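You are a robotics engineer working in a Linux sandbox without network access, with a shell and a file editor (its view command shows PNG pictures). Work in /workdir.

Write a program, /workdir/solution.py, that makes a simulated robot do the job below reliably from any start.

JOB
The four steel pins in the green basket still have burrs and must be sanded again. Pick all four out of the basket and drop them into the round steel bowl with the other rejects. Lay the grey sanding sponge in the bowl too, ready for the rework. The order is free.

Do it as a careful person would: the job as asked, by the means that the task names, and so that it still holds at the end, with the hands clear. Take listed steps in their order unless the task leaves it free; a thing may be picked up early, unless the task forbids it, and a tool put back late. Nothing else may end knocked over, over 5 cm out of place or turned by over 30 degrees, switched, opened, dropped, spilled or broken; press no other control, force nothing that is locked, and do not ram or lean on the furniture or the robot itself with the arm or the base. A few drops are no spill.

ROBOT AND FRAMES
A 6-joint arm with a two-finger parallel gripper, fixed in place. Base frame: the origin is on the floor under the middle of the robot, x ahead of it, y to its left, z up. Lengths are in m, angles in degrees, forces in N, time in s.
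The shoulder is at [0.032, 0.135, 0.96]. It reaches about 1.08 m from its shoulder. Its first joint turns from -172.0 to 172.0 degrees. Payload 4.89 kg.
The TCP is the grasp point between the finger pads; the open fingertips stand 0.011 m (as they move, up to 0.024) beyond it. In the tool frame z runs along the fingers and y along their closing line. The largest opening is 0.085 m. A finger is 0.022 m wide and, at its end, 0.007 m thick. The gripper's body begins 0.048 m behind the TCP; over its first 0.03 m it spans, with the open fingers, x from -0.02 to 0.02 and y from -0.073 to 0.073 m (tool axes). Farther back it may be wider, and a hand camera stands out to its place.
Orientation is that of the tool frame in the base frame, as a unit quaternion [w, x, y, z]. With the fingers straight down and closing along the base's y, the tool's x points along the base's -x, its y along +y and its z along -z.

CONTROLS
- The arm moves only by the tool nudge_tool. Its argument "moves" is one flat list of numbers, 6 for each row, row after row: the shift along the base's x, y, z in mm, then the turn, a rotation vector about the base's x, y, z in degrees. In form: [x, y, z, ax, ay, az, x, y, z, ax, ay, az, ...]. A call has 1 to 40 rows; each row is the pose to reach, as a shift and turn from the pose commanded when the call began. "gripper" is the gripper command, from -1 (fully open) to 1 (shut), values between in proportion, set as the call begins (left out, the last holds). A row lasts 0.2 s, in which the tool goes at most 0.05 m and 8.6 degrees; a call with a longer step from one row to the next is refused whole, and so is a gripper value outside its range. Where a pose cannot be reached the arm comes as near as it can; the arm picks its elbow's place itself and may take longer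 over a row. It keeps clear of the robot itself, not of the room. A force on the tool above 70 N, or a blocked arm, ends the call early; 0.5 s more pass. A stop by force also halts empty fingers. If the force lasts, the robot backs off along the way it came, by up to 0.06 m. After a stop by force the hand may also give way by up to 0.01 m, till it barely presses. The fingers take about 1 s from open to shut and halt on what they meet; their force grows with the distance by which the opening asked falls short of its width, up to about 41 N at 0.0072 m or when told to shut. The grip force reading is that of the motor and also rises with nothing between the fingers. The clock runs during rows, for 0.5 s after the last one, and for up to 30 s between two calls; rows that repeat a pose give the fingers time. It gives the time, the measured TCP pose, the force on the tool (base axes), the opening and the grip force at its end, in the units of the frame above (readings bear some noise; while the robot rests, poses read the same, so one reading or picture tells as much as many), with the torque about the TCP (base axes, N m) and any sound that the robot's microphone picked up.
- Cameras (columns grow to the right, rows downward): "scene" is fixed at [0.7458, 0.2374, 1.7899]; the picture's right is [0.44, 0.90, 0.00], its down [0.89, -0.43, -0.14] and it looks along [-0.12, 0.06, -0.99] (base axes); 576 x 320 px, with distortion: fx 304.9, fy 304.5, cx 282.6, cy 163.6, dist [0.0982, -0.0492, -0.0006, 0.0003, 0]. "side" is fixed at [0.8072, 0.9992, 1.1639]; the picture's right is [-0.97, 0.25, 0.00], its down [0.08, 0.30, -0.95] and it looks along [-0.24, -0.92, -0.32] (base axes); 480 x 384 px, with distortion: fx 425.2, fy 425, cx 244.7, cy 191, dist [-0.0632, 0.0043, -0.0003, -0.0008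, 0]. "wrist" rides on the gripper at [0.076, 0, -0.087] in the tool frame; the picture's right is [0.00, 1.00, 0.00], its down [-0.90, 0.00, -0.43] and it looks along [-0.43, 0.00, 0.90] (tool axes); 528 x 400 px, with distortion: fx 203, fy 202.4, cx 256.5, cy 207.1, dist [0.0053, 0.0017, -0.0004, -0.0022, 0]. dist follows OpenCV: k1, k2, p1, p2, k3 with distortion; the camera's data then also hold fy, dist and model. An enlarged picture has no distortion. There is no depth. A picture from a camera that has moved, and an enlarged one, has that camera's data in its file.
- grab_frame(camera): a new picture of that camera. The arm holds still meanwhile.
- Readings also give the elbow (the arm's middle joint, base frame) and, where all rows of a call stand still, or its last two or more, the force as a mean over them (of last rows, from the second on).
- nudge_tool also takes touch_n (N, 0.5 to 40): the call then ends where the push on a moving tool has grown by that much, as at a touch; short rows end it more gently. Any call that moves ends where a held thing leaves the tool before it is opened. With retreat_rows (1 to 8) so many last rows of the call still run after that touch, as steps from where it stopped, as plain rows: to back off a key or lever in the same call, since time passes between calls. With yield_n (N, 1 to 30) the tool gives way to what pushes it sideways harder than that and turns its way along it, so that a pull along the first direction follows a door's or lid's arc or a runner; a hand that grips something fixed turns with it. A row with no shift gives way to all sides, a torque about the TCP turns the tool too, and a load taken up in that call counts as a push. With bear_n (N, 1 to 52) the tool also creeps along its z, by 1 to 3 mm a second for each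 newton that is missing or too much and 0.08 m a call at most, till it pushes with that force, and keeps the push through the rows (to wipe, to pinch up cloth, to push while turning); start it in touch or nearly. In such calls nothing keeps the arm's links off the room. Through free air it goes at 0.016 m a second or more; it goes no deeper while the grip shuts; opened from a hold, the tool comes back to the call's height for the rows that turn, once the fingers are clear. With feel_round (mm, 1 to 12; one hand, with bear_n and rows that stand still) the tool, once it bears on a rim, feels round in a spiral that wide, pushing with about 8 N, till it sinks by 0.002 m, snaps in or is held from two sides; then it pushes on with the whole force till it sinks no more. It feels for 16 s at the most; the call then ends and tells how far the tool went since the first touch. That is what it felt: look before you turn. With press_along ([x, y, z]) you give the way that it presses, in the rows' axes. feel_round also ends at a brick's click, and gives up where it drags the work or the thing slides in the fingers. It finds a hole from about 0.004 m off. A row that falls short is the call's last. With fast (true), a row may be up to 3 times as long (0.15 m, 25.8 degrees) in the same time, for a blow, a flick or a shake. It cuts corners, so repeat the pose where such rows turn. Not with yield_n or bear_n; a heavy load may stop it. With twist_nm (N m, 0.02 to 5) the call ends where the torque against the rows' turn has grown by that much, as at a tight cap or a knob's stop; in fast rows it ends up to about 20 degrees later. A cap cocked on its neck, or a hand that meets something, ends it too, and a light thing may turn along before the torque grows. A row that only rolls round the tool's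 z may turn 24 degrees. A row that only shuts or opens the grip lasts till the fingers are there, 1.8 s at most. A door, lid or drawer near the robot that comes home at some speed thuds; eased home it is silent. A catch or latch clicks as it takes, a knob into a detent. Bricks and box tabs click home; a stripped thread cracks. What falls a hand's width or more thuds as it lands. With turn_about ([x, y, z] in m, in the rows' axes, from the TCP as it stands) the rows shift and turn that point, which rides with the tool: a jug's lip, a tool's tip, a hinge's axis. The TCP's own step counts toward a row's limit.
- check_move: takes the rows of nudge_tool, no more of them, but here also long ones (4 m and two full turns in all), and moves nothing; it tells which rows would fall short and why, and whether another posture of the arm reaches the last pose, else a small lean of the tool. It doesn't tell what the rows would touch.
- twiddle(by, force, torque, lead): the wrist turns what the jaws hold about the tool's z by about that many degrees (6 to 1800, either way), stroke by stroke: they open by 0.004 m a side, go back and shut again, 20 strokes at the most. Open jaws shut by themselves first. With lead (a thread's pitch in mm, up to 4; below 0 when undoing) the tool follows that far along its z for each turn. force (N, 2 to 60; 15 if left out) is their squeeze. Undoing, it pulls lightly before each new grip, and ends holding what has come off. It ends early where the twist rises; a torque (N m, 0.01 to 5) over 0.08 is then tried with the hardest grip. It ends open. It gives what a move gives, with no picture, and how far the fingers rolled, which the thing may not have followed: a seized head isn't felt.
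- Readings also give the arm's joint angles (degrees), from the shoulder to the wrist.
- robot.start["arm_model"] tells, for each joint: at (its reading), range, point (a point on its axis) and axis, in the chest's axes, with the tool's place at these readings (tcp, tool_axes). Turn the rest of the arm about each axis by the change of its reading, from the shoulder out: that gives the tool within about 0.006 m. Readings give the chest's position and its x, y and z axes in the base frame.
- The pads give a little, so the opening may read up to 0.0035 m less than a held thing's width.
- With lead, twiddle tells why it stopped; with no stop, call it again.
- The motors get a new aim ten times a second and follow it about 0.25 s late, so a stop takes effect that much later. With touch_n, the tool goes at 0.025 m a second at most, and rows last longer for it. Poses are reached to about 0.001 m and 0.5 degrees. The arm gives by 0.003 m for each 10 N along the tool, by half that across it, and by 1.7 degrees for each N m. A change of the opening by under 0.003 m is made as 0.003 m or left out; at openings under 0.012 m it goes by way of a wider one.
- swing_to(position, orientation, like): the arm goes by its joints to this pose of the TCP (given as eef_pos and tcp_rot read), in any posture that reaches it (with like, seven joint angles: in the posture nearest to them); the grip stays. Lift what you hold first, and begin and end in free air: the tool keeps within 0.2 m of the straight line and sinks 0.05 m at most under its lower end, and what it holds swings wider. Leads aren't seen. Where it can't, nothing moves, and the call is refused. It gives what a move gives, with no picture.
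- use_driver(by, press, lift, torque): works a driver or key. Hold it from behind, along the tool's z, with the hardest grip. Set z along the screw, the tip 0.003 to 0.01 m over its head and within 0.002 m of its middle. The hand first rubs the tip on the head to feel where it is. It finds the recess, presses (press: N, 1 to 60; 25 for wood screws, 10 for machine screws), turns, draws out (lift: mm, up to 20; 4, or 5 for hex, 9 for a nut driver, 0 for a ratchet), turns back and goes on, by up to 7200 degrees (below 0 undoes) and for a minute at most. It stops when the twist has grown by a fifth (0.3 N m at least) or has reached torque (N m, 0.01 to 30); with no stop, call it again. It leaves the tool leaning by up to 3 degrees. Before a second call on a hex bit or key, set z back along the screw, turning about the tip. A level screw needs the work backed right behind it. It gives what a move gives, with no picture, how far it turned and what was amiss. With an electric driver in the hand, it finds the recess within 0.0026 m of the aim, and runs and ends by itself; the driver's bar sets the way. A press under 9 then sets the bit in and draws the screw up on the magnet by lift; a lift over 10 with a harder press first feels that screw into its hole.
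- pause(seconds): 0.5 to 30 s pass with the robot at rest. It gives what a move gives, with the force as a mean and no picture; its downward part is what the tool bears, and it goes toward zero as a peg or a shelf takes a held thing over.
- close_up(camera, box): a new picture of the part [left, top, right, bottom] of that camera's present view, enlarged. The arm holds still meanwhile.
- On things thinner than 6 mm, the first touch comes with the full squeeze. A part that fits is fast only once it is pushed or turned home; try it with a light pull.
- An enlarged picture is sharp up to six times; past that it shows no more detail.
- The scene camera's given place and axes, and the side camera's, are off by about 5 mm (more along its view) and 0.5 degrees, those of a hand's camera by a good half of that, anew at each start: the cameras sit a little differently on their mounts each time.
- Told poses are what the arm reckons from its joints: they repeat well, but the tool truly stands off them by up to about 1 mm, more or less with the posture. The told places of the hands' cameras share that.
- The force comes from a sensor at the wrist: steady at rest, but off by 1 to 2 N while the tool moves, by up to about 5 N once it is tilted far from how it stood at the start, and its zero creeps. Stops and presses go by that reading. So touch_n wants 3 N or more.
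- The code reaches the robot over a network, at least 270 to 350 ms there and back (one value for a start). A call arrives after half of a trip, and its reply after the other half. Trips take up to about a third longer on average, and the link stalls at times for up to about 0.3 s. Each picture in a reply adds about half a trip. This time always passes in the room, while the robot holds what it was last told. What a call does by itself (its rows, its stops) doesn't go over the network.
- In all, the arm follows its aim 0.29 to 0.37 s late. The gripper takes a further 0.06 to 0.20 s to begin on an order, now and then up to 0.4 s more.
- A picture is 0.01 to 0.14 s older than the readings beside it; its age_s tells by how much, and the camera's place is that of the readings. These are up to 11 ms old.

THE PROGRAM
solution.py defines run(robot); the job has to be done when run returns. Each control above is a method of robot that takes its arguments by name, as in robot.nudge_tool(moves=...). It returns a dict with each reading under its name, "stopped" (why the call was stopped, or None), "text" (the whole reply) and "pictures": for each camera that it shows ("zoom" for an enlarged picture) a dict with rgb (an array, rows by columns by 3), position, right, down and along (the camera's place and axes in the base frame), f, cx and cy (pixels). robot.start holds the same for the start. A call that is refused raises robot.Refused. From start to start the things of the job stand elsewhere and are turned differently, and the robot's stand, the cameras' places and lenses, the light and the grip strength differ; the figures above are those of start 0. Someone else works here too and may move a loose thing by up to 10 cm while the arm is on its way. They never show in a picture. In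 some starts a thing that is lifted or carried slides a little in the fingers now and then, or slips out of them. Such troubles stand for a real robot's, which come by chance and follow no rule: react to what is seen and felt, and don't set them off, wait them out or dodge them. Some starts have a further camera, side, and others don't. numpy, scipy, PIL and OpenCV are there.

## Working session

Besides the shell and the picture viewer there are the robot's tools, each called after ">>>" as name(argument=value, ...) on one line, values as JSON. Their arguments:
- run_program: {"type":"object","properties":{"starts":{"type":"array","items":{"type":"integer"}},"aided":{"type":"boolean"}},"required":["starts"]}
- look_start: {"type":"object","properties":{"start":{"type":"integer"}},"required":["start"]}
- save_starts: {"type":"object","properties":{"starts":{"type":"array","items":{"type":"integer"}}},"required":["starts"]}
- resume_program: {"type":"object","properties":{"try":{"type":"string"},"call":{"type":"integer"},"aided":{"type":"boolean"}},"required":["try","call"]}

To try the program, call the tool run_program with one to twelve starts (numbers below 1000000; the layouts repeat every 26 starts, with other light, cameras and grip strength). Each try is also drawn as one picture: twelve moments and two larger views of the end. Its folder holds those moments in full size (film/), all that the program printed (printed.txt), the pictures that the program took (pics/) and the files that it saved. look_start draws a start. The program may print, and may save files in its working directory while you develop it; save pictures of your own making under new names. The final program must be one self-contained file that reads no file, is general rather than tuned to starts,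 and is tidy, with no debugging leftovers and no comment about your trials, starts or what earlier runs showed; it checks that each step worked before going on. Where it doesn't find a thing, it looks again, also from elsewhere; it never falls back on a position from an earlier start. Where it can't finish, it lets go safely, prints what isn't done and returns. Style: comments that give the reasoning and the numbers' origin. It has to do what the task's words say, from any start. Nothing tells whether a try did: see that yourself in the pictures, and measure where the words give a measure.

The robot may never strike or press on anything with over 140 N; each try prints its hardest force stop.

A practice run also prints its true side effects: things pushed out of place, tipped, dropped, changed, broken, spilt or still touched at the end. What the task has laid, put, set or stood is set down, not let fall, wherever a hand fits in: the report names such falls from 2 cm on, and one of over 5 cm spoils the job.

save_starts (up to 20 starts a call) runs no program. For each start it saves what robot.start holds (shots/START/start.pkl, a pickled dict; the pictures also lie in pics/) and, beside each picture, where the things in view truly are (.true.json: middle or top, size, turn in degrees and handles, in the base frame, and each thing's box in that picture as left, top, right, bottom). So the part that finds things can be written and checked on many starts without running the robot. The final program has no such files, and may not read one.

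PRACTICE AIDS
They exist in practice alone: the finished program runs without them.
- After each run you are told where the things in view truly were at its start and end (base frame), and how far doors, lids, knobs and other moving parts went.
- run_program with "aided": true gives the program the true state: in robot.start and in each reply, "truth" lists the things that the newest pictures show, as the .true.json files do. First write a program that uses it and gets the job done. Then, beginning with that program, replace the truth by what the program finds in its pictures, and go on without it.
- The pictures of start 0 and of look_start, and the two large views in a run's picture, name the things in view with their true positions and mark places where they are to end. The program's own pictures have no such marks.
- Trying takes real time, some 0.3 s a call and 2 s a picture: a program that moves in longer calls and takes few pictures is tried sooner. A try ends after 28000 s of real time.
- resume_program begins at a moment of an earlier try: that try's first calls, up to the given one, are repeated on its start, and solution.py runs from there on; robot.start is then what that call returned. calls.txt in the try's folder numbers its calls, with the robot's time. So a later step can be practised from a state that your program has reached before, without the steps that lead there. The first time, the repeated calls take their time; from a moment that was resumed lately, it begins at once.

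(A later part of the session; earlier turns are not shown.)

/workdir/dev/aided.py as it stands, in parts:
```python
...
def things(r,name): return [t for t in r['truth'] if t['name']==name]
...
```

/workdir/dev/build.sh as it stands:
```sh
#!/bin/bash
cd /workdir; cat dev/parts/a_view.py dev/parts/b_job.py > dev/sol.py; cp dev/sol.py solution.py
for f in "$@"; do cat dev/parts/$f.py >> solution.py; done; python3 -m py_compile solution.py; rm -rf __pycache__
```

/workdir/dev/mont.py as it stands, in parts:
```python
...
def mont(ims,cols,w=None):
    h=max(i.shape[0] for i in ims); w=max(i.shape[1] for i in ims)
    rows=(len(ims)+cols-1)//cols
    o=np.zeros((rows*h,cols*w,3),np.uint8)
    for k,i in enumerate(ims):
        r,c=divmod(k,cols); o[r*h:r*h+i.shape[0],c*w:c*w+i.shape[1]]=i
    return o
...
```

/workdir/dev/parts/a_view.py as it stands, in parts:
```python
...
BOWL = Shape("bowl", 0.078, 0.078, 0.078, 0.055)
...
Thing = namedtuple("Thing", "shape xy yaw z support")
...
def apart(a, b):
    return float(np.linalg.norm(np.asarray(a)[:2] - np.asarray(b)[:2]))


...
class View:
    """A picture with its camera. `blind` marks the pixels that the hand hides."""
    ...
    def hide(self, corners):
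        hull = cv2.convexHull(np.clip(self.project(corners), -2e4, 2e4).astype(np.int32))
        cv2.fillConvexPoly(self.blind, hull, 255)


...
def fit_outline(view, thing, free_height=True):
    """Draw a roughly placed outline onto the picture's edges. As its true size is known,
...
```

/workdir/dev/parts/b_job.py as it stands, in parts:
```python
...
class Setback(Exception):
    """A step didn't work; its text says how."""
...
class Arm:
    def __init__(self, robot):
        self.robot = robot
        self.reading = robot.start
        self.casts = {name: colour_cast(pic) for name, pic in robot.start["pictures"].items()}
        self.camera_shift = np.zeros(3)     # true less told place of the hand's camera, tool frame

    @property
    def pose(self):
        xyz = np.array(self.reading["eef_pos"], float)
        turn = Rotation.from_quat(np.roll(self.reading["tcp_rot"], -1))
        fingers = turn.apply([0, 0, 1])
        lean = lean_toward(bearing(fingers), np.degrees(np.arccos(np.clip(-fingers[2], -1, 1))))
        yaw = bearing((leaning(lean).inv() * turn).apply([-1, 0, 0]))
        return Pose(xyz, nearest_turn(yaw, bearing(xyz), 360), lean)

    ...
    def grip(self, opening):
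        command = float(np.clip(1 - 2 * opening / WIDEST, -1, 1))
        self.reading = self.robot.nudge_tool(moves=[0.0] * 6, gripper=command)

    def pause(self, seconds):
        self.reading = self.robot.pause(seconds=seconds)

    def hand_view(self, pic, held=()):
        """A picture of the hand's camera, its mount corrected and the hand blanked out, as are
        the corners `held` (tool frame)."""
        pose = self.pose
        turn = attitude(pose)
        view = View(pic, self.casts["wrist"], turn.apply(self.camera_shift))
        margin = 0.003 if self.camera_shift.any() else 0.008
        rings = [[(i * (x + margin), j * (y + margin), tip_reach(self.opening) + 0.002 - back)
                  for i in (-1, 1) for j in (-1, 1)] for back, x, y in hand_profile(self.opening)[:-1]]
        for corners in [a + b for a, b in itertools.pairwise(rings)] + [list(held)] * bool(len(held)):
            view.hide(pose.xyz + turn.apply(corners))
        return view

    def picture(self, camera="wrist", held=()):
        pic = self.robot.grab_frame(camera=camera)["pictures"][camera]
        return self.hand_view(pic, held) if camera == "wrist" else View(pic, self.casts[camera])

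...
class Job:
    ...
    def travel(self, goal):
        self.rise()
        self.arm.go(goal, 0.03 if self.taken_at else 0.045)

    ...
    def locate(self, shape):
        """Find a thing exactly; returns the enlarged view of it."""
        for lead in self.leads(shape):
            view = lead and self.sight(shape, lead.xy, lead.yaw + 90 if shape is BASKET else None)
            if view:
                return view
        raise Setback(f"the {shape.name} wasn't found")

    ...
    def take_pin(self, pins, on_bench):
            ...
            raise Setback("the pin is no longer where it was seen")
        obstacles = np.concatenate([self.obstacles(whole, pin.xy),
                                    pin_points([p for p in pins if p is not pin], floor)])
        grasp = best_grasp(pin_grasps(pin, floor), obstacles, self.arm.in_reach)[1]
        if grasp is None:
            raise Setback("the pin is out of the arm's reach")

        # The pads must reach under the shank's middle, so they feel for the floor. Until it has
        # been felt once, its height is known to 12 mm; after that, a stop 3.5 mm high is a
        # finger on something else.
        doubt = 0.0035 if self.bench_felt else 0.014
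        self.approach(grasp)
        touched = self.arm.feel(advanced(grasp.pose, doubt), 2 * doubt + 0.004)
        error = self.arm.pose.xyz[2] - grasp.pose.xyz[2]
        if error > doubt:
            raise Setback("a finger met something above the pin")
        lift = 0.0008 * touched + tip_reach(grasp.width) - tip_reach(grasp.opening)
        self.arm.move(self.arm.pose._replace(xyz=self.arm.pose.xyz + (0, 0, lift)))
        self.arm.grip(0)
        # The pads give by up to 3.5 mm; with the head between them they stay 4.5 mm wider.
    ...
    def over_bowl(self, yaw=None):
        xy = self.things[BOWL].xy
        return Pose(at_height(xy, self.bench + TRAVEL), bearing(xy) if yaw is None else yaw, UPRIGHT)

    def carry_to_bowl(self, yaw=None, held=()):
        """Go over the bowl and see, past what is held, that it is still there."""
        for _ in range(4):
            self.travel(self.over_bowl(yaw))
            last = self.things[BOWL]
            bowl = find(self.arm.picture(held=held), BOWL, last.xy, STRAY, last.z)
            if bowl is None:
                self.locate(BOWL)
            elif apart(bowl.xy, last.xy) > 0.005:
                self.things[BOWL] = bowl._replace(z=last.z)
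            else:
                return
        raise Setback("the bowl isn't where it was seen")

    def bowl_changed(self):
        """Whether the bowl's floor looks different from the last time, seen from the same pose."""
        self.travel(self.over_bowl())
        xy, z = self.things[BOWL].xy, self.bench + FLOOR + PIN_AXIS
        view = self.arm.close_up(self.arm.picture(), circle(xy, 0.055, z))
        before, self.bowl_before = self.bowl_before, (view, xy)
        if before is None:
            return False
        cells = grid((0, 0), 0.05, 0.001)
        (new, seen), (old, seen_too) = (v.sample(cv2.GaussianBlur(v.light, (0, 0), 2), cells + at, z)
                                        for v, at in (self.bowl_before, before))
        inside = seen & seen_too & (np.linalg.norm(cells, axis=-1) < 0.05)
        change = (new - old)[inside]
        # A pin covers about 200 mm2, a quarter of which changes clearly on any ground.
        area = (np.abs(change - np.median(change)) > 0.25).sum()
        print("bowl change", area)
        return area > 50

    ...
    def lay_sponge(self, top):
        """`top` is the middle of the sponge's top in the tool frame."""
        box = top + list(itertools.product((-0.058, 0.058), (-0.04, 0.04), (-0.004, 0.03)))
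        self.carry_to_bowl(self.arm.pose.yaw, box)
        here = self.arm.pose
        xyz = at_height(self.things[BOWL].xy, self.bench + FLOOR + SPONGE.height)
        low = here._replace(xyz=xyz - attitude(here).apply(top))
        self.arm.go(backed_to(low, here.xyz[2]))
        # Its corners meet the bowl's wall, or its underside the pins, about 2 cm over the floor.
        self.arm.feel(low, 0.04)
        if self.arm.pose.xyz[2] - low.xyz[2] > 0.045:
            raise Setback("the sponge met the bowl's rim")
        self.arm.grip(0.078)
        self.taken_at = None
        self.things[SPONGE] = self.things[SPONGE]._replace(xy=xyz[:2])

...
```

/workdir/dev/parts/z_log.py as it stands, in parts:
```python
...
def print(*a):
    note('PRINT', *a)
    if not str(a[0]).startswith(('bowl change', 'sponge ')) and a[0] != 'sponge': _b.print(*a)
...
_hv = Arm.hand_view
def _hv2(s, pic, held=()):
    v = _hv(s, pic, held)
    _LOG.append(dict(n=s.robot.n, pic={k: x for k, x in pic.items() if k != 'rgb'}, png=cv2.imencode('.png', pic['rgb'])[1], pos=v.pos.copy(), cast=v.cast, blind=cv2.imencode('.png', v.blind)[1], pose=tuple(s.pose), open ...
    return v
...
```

```bash
cd /workdir; cat dev/mont.py; cat > dev/lg.py <<'EOF'
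import sys, pickle, cv2, numpy as np
sys.path.insert(0,'/workdir/dev')
from mont import mont
def load(run):
    L=pickle.load(open(f'/workdir/runs/{run}/log.pkl','rb'))
    for e in L:
        e['rgb']=cv2.imdecode(e['png'],cv2.IMREAD_COLOR); e['bl']=cv2.imdecode(e['blind'],0)
    return L
def show(e):
    im=e['rgb'].copy()
    cs,_=cv2.findContours(e['bl'],cv2.RETR_LIST,cv2.CHAIN_APPROX_NONE)
    cv2.drawContours(im,cs,-1,(255,0,255),1)
    cv2.putText(im,str(e['n']),(5,20),0,0.7,(255,255,0),2)
    return cv2.resize(im,(528,400))
def view(e):
    import sol
    p=dict(e['pic']); p['rgb']=e['rgb']; v=sol.View(p,e['cast']); v.pos=e['pos'].copy(); v.blind=e['bl'].copy(); return v
if __name__=='__main__':
    L=load(sys.argv[1]); ns=list(map(int,sys.argv[2:]))
    if not ns: print([e['n'] for e in L]); sys.exit()
    ims=[show(e) for e in L if e['n'] in ns]
    m=mont(ims,min(3,len(ims)))
    from PIL import Image
    (m if hasattr(m,'save') else Image.fromarray(m)).save('/tmp/m.png')
EOF
python3 dev/lg.py 008_start13; python3 dev/lg.py 008_start13 155 161 166 169 66 147
```

```text
import pickle,numpy as np,cv2,sys
def mont(ims,cols,w=None):
    h=max(i.shape[0] for i in ims); w=max(i.shape[1] for i in ims)
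    rows=(len(ims)+cols-1)//cols
    o=np.zeros((rows*h,cols*w,3),np.uint8)
    for k,i in enumerate(ims):
        r,c=divmod(k,cols); o[r*h:r*h+i.shape[0],c*w:c*w+i.shape[1]]=i
    return o
if __name__=='__main__':
  for cam in ['scene','wrist']:
    for g in range(2):
        ims=[]
        for s in range(g*12,g*12+12):
            d=pickle.load(open(f'shots/{s}/start.pkl','rb'))
            im=d['pictures'][cam]['rgb'][:,:,::-1].copy()
            cv2.putText(im,str(s),(5,20),0,0.7,(0,0,255),2)
            ims.append(im)
        cv2.imwrite(f'dev/m_{cam}{g}.png',mont(ims,3))
[4, 5, 8, 9, 12, 13, 16, 17, 21, 22, 26, 27, 28, 29, 30, 33, 34, 35, 36, 37, 40, 41, 42, 43, 44, 46, 47, 51, 52, 56, 57, 66, 71, 72, 76, 77, 81, 82, 91, 96, 97, 101, 102, 105, 106, 115, 120, 121, 125, 126, 130, 131, 140, 145, 146, 150, 151, 155, 156, 157, 161, 166, 169, 170, 172, 175, 176, 178, 181, 182, 184, 187, 188, 198, 199, 200, 203, 208, 211, 212, 214, 217, 218, 220, 223, 224, 226, 229, 230, 240, 241, 242, 245, 250, 253, 254, 256, 259, 260, 262, 265, 266, 268, 271, 272, 282, 283, 284, 287, 292, 295, 296, 298, 301, 302, 304, 307, 308, 310, 313, 314, 324, 325, 326, 329, 334, 337, 338, 340, 343, 344, 346, 349, 350, 352, 355, 356, 366, 367, 368, 371, 376, 379, 380, 382, 385, 386, 388, 391, 392, 394, 397, 398, 408, 409]
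```

View /tmp/m.png

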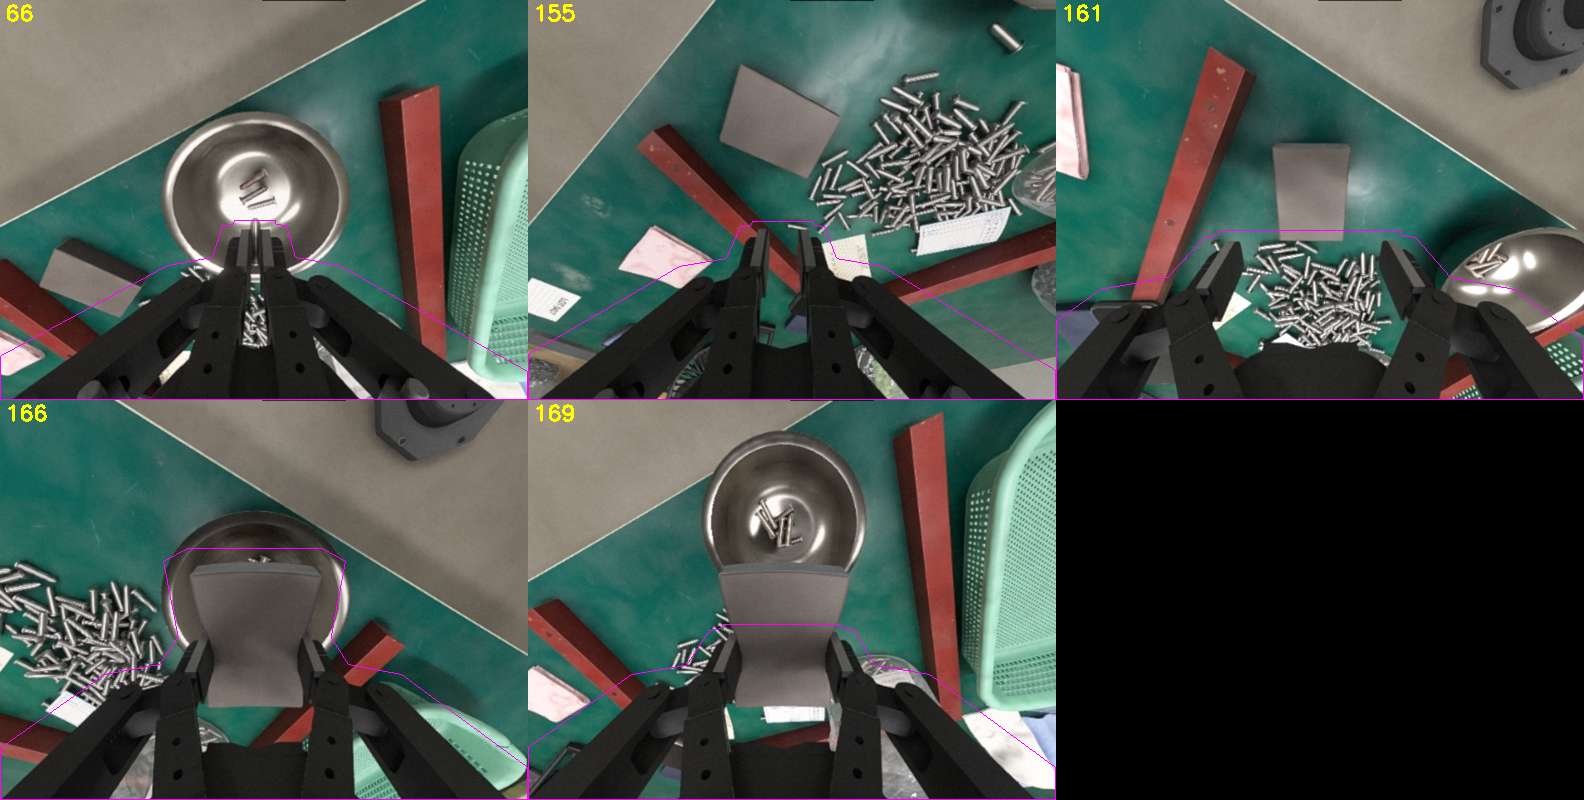

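```bash
cd /workdir; cat > /tmp/t.py <<'EOF'
import sys; sys.path.insert(0,'/workdir/dev')
from lg import *; import sol; from sol import *
L=load('008_start13')
for e in L:
    if e['n'] in (66,91,115,166,172,208,214):
        v=view(e)
        for off in [(0,0),(0.003,0),(0.01,0),(0,0.01),(-0.02,0),(0,-0.02),(0.03,0.03),(-0.05,0),(0,0.05),(0.05,0),(0,-0.05),(0.07,0.07),(-0.07,0.07)]:
            last=Thing(BOWL,np.array([0.7605,0.279])+off,0,0.8353,1)
            r=fit_outline(v,last,False)
            print(e['n'],off,round(r.support,2),round(apart(r.xy,last.xy)*1000,1),end=' | ')
        print()
EOF
python3 /tmp/t.py
```

```text
66 (0, 0) 1.0 0.1 | 66 (0.003, 0) 1.0 3.1 | 66 (0.01, 0) 1.0 10.1 | 66 (0, 0.01) 1.0 10.0 | 66 (-0.02, 0) 1.0 19.8 | 66 (0, -0.02) 1.0 20.0 | 66 (0.03, 0.03) 0.08 16.0 | 66 (-0.05, 0) 0.13 14.3 | 66 (0, 0.05) 0.2 6.5 | 66 (0.05, 0) 0.45 46.7 | 66 (0, -0.05) 1.0 50.0 | 66 (0.07, 0.07) 0.02 4.2 | 66 (-0.07, 0.07) 0.04 1.1 | 
91 (0, 0) 1.0 0.3 | 91 (0.003, 0) 1.0 3.2 | 91 (0.01, 0) 1.0 10.2 | 91 (0, 0.01) 1.0 9.9 | 91 (-0.02, 0) 1.0 19.7 | 91 (0, -0.02) 1.0 20.1 | 91 (0.03, 0.03) 0.57 40.4 | 91 (-0.05, 0) 0.13 16.5 | 91 (0, 0.05) 0.19 7.4 | 91 (0.05, 0) 0.56 47.9 | 91 (0, -0.05) 1.0 50.1 | 91 (0.07, 0.07) 0.05 10.8 | 91 (-0.07, 0.07) 0.05 6.3 | 
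115 (0, 0) 1.0 0.3 | 115 (0.003, 0) 1.0 3.3 | 115 (0.01, 0) 1.0 10.3 | 115 (0, 0.01) 1.0 9.9 | 115 (-0.02, 0) 1.0 19.7 | 115 (0, -0.02) 1.0 20.1 | 115 (0.03, 0.03) 0.15 28.7 | 115 (-0.05, 0) 0.11 11.7 | 115 (0, 0.05) 0.19 9.3 | 115 (0.05, 0) 0.42 43.8 | 115 (0, -0.05) 0.02 23.5 | 115 (0.07, 0.07) 0.07 18.0 | 115 (-0.07, 0.07) 0.05 7.9 | 
166 (0, 0) 0.83 0.2 | 166 (0.003, 0) 0.83 3.0 | 166 (0.01, 0) 0.83 10.0 | 166 (0, 0.01) 0.83 9.8 | 166 (-0.02, 0) 0.83 20.0 | 166 (0, -0.02) 0.83 20.2 | 166 (0.03, 0.03) 0.17 20.5 | 166 (-0.05, 0) 0.22 13.4 | 166 (0, 0.05) 0.02 13.2 | 166 (0.05, 0) 0.13 12.1 | 166 (0, -0.05) 0.07 10.0 | 166 (0.07, 0.07) 0.1 15.8 | 166 (-0.07, 0.07) 0.05 16.0 | 
172 (0, 0) 0.83 0.1 | 172 (0.003, 0) 0.83 2.9 | 172 (0.01, 0) 0.83 9.9 | 172 (0, 0.01) 0.83 9.9 | 172 (-0.02, 0) 0.83 20.1 | 172 (0, -0.02) 0.83 20.1 | 172 (0.03, 0.03) 0.15 19.3 | 172 (-0.05, 0) 0.22 13.2 | 172 (0, 0.05) 0.02 13.4 | 172 (0.05, 0) 0.15 13.8 | 172 (0, -0.05) 0.06 8.4 | 172 (0.07, 0.07) 0.08 15.7 | 172 (-0.07, 0.07) 0.05 17.7 | 
208 (0, 0) 0.8 0.4 | 208 (0.003, 0) 0.8 3.4 | 208 (0.01, 0) 0.8 10.4 | 208 (0, 0.01) 0.8 10.1 | 208 (-0.02, 0) 0.82 19.6 | 208 (0, -0.02) 0.82 19.8 | 208 (0.03, 0.03) 0.15 19.6 | 208 (-0.05, 0) 0.23 15.5 | 208 (0, 0.05) 0.02 12.9 | 208 (0.05, 0) 0.12 11.1 | 208 (0, -0.05) 0.1 8.9 | 208 (0.07, 0.07) 0.15 38.9 | 208 (-0.07, 0.07) 0.07 18.5 | 
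214 (0, 0) 0.82 0.1 | 214 (0.003, 0) 0.82 3.1 | 214 (0.01, 0) 0.82 10.1 | 214 (0, 0.01) 0.8 9.9 | 214 (-0.02, 0) 0.82 19.9 | 214 (0, -0.02) 0.82 20.0 | 214 (0.03, 0.03) 0.17 18.5 | 214 (-0.05, 0) 0.23 13.6 | 214 (0, 0.05) 0.02 12.7 | 214 (0.05, 0) 0.15 13.8 | 214 (0, -0.05) 0.07 8.1 | 214 (0.07, 0.07) 0.17 38.1 | 214 (-0.07, 0.07) 0.05 16.5 | 
```

```bash
cd /workdir; python3 - <<'EOF'
import re
p='dev/parts/b_job.py'; s=open(p).read()
def rep(a,b,n=1):
    global s
    assert s.count(a)>=1,a
    s=s.replace(a,b) if n==0 else s.replace(a,b,n)
rep('''        self.camera_shift = np.zeros(3)     # true less told place of the hand's camera, tool frame
''','''        self.camera_shift = np.zeros(3)     # true less told place of the hand's camera, tool frame
        self.load = []                      # corners of a bulky thing that is held, tool frame
''')
rep('''        self.reading = self.robot.nudge_tool(moves=[0.0] * 6, gripper=command)
''','''        self.reading = self.robot.nudge_tool(moves=[0.0] * 6, gripper=command)
        self.load = []
''')
rep('''    def hand_view(self, pic, held=()):
        """A picture of the hand's camera, its mount corrected and the hand blanked out, as are
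        the corners `held` (tool frame)."""''','''    def hand_view(self, pic):
        """A picture of the hand's camera, its mount corrected, hand and load blanked out."""''')
rep('''        for corners in [a + b for a, b in itertools.pairwise(rings)] + [list(held)] * bool(len(held)):
            view.hide(pose.xyz + turn.apply(corners))''','''        for corners in [a + b for a, b in itertools.pairwise(rings)] + [self.load]:
            if len(corners):
                view.hide(pose.xyz + turn.apply(corners))''')
rep('''    def picture(self, camera="wrist", held=()):''','''    def picture(self, camera="wrist"):''')
rep('''self.hand_view(pic, held) if''','''self.hand_view(pic) if''')
a=s.index('    def carry_to_bowl'); b=s.index('    def bowl_changed')
s=s[:a]+'''    def carry_to_bowl(self, yaw=None):
        """Go over the bowl and see, past what is held, that its rim is still there."""
        for _ in range(4):
            self.travel(self.over_bowl(yaw))
            last = self.things[BOWL]
            rim = fit_outline(self.arm.picture(), last, free_height=False)
            if rim.support < 0.4:
                self.locate(BOWL)
            elif apart(rim.xy, last.xy) > 0.004:
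                self.things[BOWL] = rim
            else:
                return
        raise Setback("the bowl isn't where it was seen")

'''+s[b:]
rep('''        box = top + list(itertools.product((-0.058, 0.058), (-0.04, 0.04), (-0.004, 0.03)))
        self.carry_to_bowl(self.arm.pose.yaw, box)''','''        self.arm.load = top + list(itertools.product((-0.056, 0.056), (-0.038, 0.038), (-0.003, 0.028)))
        self.carry_to_bowl(self.arm.pose.yaw)''')
open(p,'w').write(s)
p='dev/parts/z_log.py'; s=open(p).read()
rep("def _hv2(s, pic, held=()):\n    v = _hv(s, pic, held)","def _hv2(s, pic):\n    v = _hv(s, pic)")
open(p,'w').write(s)
EOF
dev/build.sh z_log
```

```text
(no output)
```

>>> run_program(starts=[14,15,16,17])

```text
start 14: the program ran to its end; ended at 291 s after 167 calls; force stops 0; side effects: none; picture: runs/009_start14/film.png
truly, at the start (base frame, m): finished pin middle [0.674, 0.519, 0.787], turned 53.0 degrees; steel bowl middle [0.725, 0.244, 0.809], turned -45.0 degrees; finished pin middle [0.674, 0.55, 0.787], turned -104.0 degrees; finished pin middle [0.633, 0.576, 0.787], turned 30.0 degrees; finished pin middle [0.648, 0.601, 0.787], turned -47.0 degrees; sanding sponge middle [0.903, 0.094, 0.793]; on-off key middle [0.297, 0.677, 0.817], slid to -0.0 (shut 0.0, open 0.002); tare key middle [0.267, 0.698, 0.817], slid to -0.0 (shut 0.0, open 0.002); green basket middle [0.655, 0.564, 0.817], turned -51.0 degrees; parts scale middle [0.286, 0.763, 0.802], turned -35.0 degrees
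truly, at the end (base frame, m): finished pin middle [0.721, 0.223, 0.793], turned 59.0 degrees; steel bowl middle [0.725, 0.244, 0.809], turned -45.0 degrees; finished pin middle [0.724, 0.252, 0.794], turned -162.0 degrees; finished pin middle [0.725, 0.245, 0.795], turned 19.0 degrees; finished pin middle [0.726, 0.218, 0.788], turned 65.0 degrees; sanding sponge middle [0.725, 0.244, 0.813]; rough pin middle [0.806, 0.276, 0.784], turned -111.0 degrees; rough pin middle [0.843, 0.22, 0.784], turned 107.0 degrees; rough pin middle [0.859, 0.212, 0.788], turned -108.0 degrees; rough pin middle [0.868, 0.206, 0.784], turned -101.0 degrees; rough pin middle [0.865, 0.249, 0.784], turned 36.0 degrees; rough pin middle [0.859, 0.276, 0.784], turned 81.0 degrees; rough pin middle [0.87, 0.228, 0.784], turned 13.0 degrees; rough pin middle [0.874, 0.261, 0.793], turned 75.0 degrees; rough pin middle [0.882, 0.233, 0.795], turned -120.0 degrees; rough pin middle [0.877, 0.246, 0.784], turned 45.0 degrees
truly, parts that move: on-off key slides from 0 (shut) to 2 (open) mm: -0 at the start, -0 to -0 on the way, -0 at the end; tare key slides from 0 (shut) to 2 (open) mm: -0 at the start, -0 to -0 on the way, -0 at the end
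done: the pins and the sponge are in the bowl

start 15: the program ran to its end; ended at 278 s after 167 calls; force stops 0; side effects: none; picture: runs/009_start15/film.png
truly, at the start (base frame, m): finished pin middle [0.674, 0.448, 0.787], turned 53.0 degrees; steel bowl middle [0.725, 0.173, 0.809], turned -45.0 degrees; finished pin middle [0.674, 0.48, 0.787], turned -104.0 degrees; finished pin middle [0.633, 0.506, 0.787], turned 30.0 degrees; finished pin middle [0.648, 0.531, 0.787], turned -47.0 degrees; sanding sponge middle [0.903, 0.023, 0.793]; green basket middle [0.655, 0.493, 0.817], turned -51.0 degrees; on-off key middle [0.297, 0.606, 0.817], slid to -0.0 (shut 0.0, open 0.002)
truly, at the end (base frame, m): finished pin middle [0.727, 0.172, 0.795], turned 15.0 degrees; steel bowl middle [0.725, 0.173, 0.809], turned -45.0 degrees; finished pin middle [0.72, 0.187, 0.792], turned -173.0 degrees; finished pin middle [0.728, 0.143, 0.788], turned 48.0 degrees; finished pin middle [0.719, 0.178, 0.794], turned 9.0 degrees; sanding sponge middle [0.726, 0.174, 0.814]; rough pin middle [0.806, 0.206, 0.784], turned -111.0 degrees; rough pin middle [0.843, 0.149, 0.784], turned 107.0 degrees; rough pin middle [0.859, 0.141, 0.788], turned -108.0 degrees; rough pin middle [0.859, 0.205, 0.784], turned 81.0 degrees; rough pin middle [0.865, 0.178, 0.784], turned 36.0 degrees; rough pin middle [0.87, 0.158, 0.784], turned 13.0 degrees; rough pin middle [0.868, 0.135, 0.784], turned -101.0 degrees; rough pin middle [0.874, 0.19, 0.793], turned 75.0 degrees; rough pin middle [0.882, 0.163, 0.795], turned -120.0 degrees; rough pin middle [0.877, 0.176, 0.784], turned 45.0 degrees
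truly, parts that move: on-off key slides from 0 (shut) to 2 (open) mm: -0 at the start, -0 to -0 on the way, -0 at the end
done: the pins and the sponge are in the bowl

start 16: the program ran to its end; ended at 266 s after 167 calls; force stops 0; side effects: none; picture: runs/009_start16/film.png
truly, at the start (base frame, m): finished pin middle [0.639, 0.554, 0.787], turned 53.0 degrees; steel bowl middle [0.689, 0.279, 0.809], turned -45.0 degrees; finished pin middle [0.639, 0.586, 0.787], turned -104.0 degrees; finished pin middle [0.598, 0.612, 0.787], turned 30.0 degrees; finished pin middle [0.612, 0.637, 0.787], turned -47.0 degrees; sanding sponge middle [0.868, 0.129, 0.793]; rejected pin middle [0.677, 0.271, 0.788], turned -37.0 degrees; green basket middle [0.62, 0.599, 0.817], turned -51.0 degrees; rejected pin middle [0.691, 0.278, 0.788], turned 140.0 degrees; rejected pin middle [0.699, 0.289, 0.788], turned -51.0 degrees
truly, at the end (base frame, m): finished pin middle [0.691, 0.273, 0.794], turned 11.0 degrees; steel bowl middle [0.689, 0.279, 0.809], turned -45.0 degrees; finished pin middle [0.683, 0.293, 0.791], turned -166.0 degrees; finished pin middle [0.689, 0.255, 0.788], turned 71.0 degrees; finished pin middle [0.684, 0.284, 0.794], turned 177.0 degrees; sanding sponge middle [0.69, 0.28, 0.814]; rejected pin middle [0.691, 0.279, 0.788], turned 141.0 degrees; rough pin middle [0.771, 0.312, 0.784], turned -111.0 degrees; rough pin middle [0.808, 0.255, 0.784], turned 107.0 degrees; rough pin middle [0.823, 0.248, 0.788], turned -108.0 degrees; rough pin middle [0.833, 0.241, 0.784], turned -101.0 degrees; rough pin middle [0.83, 0.285, 0.784], turned 36.0 degrees; rough pin middle [0.834, 0.264, 0.784], turned 13.0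 degrees; rough pin middle [0.823, 0.311, 0.784], turned 81.0 degrees; rough pin middle [0.839, 0.296, 0.793], turned 75.0 degrees; rough pin middle [0.847, 0.269, 0.795], turned -120.0 degrees
truly, parts that move: on-off key slides from 0 (shut) to 2 (open) mm: -0 at the start, -0 to -0 on the way, -0 at the end; tare key slides from 0 (shut) to 2 (open) mm: -0 at the start, -0 to -0 on the way, -0 at the end
done: the pins and the sponge are in the bowl

start 17: the program ran to its end; ended at 274 s after 167 calls; force stops 0; side effects: none; picture: runs/009_start17/film.png
truly, at the start (base frame, m): finished pin middle [0.639, 0.483, 0.787], turned 53.0 degrees; steel bowl middle [0.689, 0.209, 0.809], turned -45.0 degrees; finished pin middle [0.639, 0.515, 0.787], turned -104.0 degrees; finished pin middle [0.598, 0.541, 0.787], turned 30.0 degrees; finished pin middle [0.612, 0.566, 0.787], turned -47.0 degrees; sanding sponge middle [0.868, 0.059, 0.793]; on-off key middle [0.262, 0.642, 0.817], slid to -0.0 (shut 0.0, open 0.002); tare key middle [0.231, 0.663, 0.817], slid to -0.0 (shut 0.0, open 0.002); parts scale middle [0.251, 0.728, 0.802], turned -35.0 degrees
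truly, at the end (base frame, m): finished pin middle [0.691, 0.194, 0.794], turned 42.0 degrees; steel bowl middle [0.689, 0.209, 0.809], turned -45.0 degrees; finished pin middle [0.688, 0.211, 0.795], turned -165.0 degrees; finished pin middle [0.699, 0.177, 0.788], turned 35.0 degrees; finished pin middle [0.687, 0.182, 0.788], turned 49.0 degrees; sanding sponge middle [0.69, 0.209, 0.813]; rough pin middle [0.771, 0.241, 0.784], turned -111.0 degrees; rough pin middle [0.808, 0.185, 0.784], turned 107.0 degrees; rough pin middle [0.823, 0.177, 0.788], turned -108.0 degrees; rough pin middle [0.823, 0.241, 0.784], turned 81.0 degrees; rough pin middle [0.83, 0.214, 0.784], turned 36.0 degrees; rough pin middle [0.833, 0.17, 0.784], turned -101.0 degrees; rough pin middle [0.834, 0.193, 0.784], turned 13.0 degrees; rough pin middle [0.839, 0.226, 0.793], turned 75.0 degrees; rough pin middle [0.847, 0.198, 0.795], turned -120.0 degrees; rough pin middle [0.841, 0.211, 0.784], turned 45.0 degrees
truly, parts that move: on-off key slides from 0 (shut) to 2 (open) mm: -0 at the start, -0 to -0 on the way, -0 at the end; tare key slides from 0 (shut) to 2 (open) mm: -0 at the start, -0 to -0 on the way, -0 at the end
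done: the pins and the sponge are in the bowl
```

View /workdir/runs/009_start14/film.png

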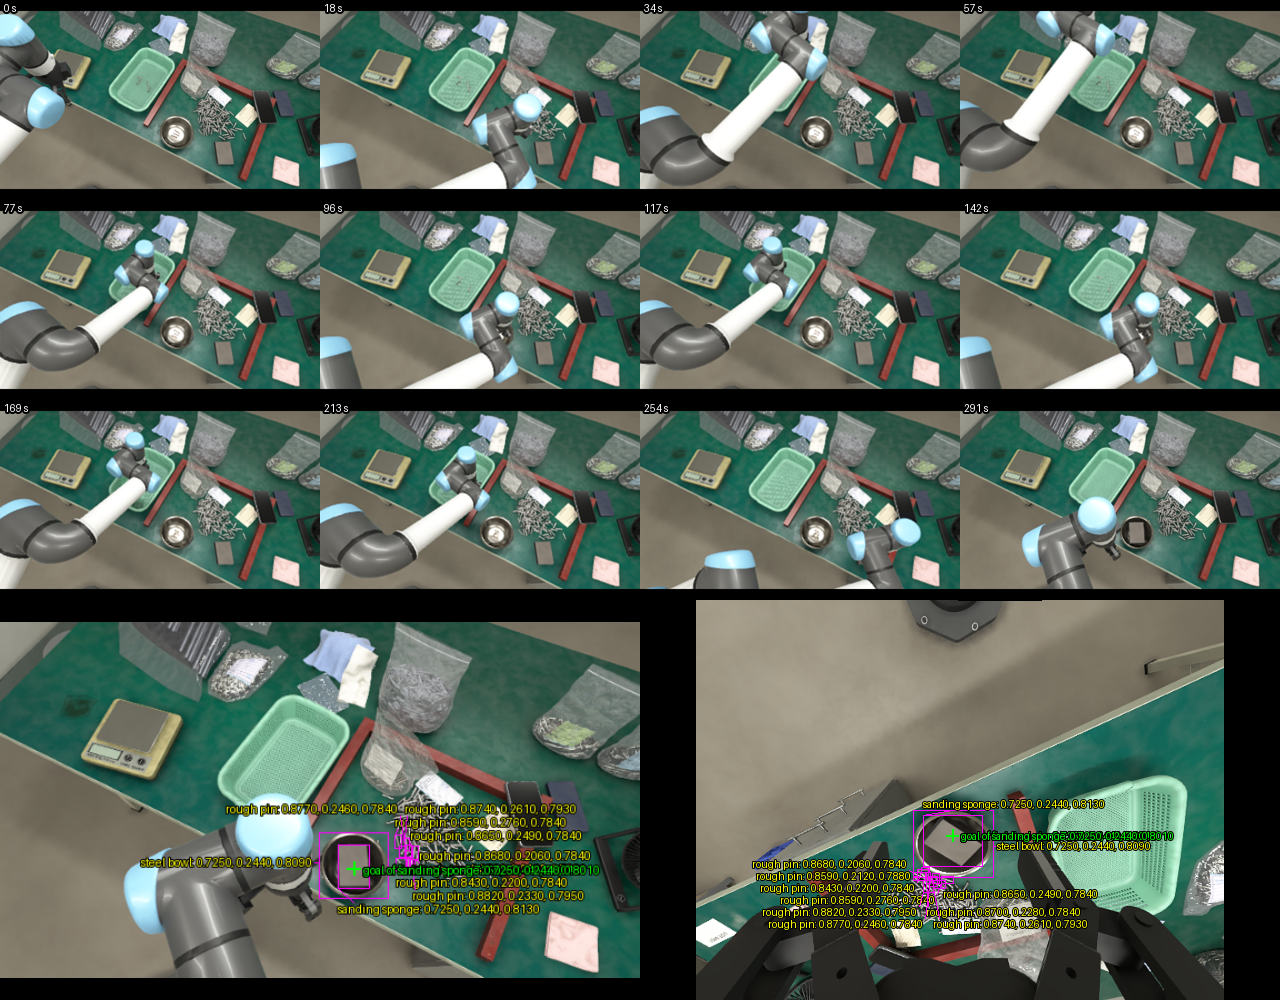

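```bash
cd /workdir; tail -32 runs/009_start14/notes.txt; for r in runs/009*; do echo $r; grep -E "PRINT|calibrate|learn_h|CPU" $r/notes.txt | tr '\n' ';' | sed 's/np.float64//g; s/PRINT//g'; echo; done; cat runs/009_start14/printed.txt
```

```text
130 218.9 7 {} [0.6743, 0.5189, 0.899] [0.4, -0.1, -0.7] 0.0064 35.8  []
131 222.5 13 {} [0.7256, 0.2439, 0.8983] [-0.3, 0.0, -0.7] 0.0064 36.0  []
133 227.8 18 {'touch_n': 5} [0.7252, 0.2434, 0.8272] [0.3, -0.2, 0.0] 0.0064 35.5  []
134 229.3 1 {'gripper': 0.5529411764705883} [0.7252, 0.2434, 0.8273] [0.0, -0.2, 0.3] 0.0189 0.2  []
135 231.6 6 {} [0.7251, 0.2439, 0.8986] [0.4, -0.3, -0.5] 0.0189 0.0  []
136 233.4 4 {} [0.7251, 0.244, 0.8985] [0.4, -0.5, -0.3] 0.0189 0.1  []
PRINT bowl change 665
140 239.4 17 {} [0.6236, 0.6031, 1.0537] [0.3, -0.4, -0.4] 0.0189 0.0  []
   find ('basket', (array([0.6558, 0.5641]), 39, np.float64(0.8473), np.float64(0.89)))
   find_pins  n=0
144 246.5 19 {} [0.9548, 0.1028, 0.9239] [0.4, -0.1, -0.4] 0.0189 0.0  []
   find ('sponge', (array([0.9029, 0.0936]), 73, np.float64(0.804), np.float64(1.0)))
   best_grasp (0.003, 0.0, array([0.9028, 0.094 , 0.808 ]), 73, array([ 0., -0.]), 0.085)
149 252.3 12 {} [0.9035, 0.0945, 0.8982] [0.6, -0.4, -0.3] 0.0189 0.1  []
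150 254.3 1 {'gripper': -1.0} [0.9035, 0.0945, 0.8982] [0.3, -0.2, 0.0] 0.0849 0.0  []
   find ('sponge', (array([0.9024, 0.0899]), 73, np.float64(0.804), np.float64(0.95)))
152 260.4 22 {'touch_n': 5} [0.9028, 0.0942, 0.8087] [0.1, -0.5, 0.1] 0.0849 0.2  []
153 262.3 1 {'gripper': -0.22352941176470575} [0.903, 0.0943, 0.8111] [0.1, -0.5, 3.0] 0.0531 5.0  []
154 264.7 7 {} [0.903, 0.0944, 0.8953] [0.0, -0.5, -0.5] 0.0529 3.3  []
155 268.0 11 {} [0.7251, 0.2437, 0.8991] [0.5, -0.7, -0.2] 0.0529 2.9  []
157 270.5 4 {} [0.7252, 0.2435, 0.8991] [0.5, -0.7, -0.5] 0.0529 3.0  []
158 274.2 13 {'touch_n': 5} [0.7256, 0.2437, 0.8542] [0.3, -0.6, -0.1] 0.0529 3.1  []
159 278.6 24 {'touch_n': 3} [0.7255, 0.2439, 0.8271] [0.5, -0.7, 1.4] 0.0531 4.3 stopped in row 18: the force on the tool changed by as much as was ask []
160 280.5 1 {'gripper': -0.8352941176470587} [0.7254, 0.2441, 0.8264] [0.2, -0.6, -0.3] 0.078 0.1  []
161 282.7 6 {} [0.7256, 0.244, 0.899] [0.2, -0.4, -0.6] 0.078 0.0  []
163 286.2 10 {} [0.7803, 0.2622, 0.9235] [0.2, -0.3, -0.4] 0.078 0.0  []
   find ('sponge', (array([0.7256, 0.2435]), 72, np.float64(0.824), np.float64(1.0)))
   find ('bowl', (array([0.7252, 0.2436]), 0, np.float64(0.8353), np.float64(0.84)))
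PRINT sponge 0.00033876225697731214 -0.009707790828642593 1.0
167 291.2 10 {} [0.5682, 0.1914, 1.0803] [0.6, -0.4, -0.4] 0.078 0.1  []
PRINT done: the pins and the sponge are in the bowl
CPU 7.721097246999999
runs/009_start14
   calibrate (array([ 0.0016, -0.001 ,  0.    ]), (0.7841135853406784), array([0.7251, 0.2439]));   learn_height ((-0.0034640351676680226), (0.7806495501730104)); bowl change 566; bowl change 168; bowl change 353; bowl change 665; sponge 0.00033876225697731214 -0.009707790828642593 1.0; done: the pins and the sponge are in the bowl;CPU 7.721097246999999;
runs/009_start15
   calibrate (array([-0.0016, -0.0019,  0.    ]), (0.7904700203580386), array([0.7256, 0.173 ]));   learn_height ((-0.010620470185028208), (0.7798495501730104)); bowl change 342; bowl change 723; bowl change 565; bowl change 178; sponge 0.00136675957788467 -0.009404805742141753 1.0; done: the pins and the sponge are in the bowl;CPU 7.717208748;
runs/009_start16
   calibrate (array([-0.0043,  0.    ,  0.    ]), (0.787805873135106), array([0.6895, 0.28  ]));   learn_height ((-0.006756322962095607), (0.7810495501730104)); bowl change 340; bowl change 901; bowl change 185; bowl change 189; sponge 0.0010410644911147103 -0.009549857805623674 1.0; done: the pins and the sponge are in the bowl;CPU 7.720339496;
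runs/009_start17
   calibrate (array([-0.0018,  0.0016,  0.    ]), (0.782011953167612), array([0.69 , 0.208]));   learn_height ((-0.0010624029946015856), (0.7809495501730104)); bowl change 438; bowl change 307; bowl change 377; bowl change 520; sponge 0.0009104011447911104 -0.009473449414996171 1.0; done: the pins and the sponge are in the bowl;CPU 7.837904568000001;
done: the pins and the sponge are in the bowl
```

```bash
cd /workdir; python3 - <<'EOF'
p='dev/parts/b_job.py'; s=open(p).read()
s=s.replace("its height is known to 12 mm;","its height is known to 20 mm;").replace("else 0.014\n","else 0.02\n")
open(p,'w').write(s)
EOF
dev/build.sh z_log
cat > dev/sum.sh <<'EOF'
#!/bin/bash
cd /workdir; for r in runs/$1*; do echo -n "$r: "; grep -E "PRINT|calibrate|learn_h|INJ" $r/notes.txt | tr '\n' ';' | sed -E 's/np.float64//g; s/PRINT//g; s/array//g; s/([0-9]\.[0-9]{4})[0-9]+/\1/g; s/bowl change/bc/g; s/  +/ /g; s/done: the pins and the sponge are in the bowl/OK/'; echo; done
EOF
chmod +x dev/sum.sh
```

```text
(no output)
```

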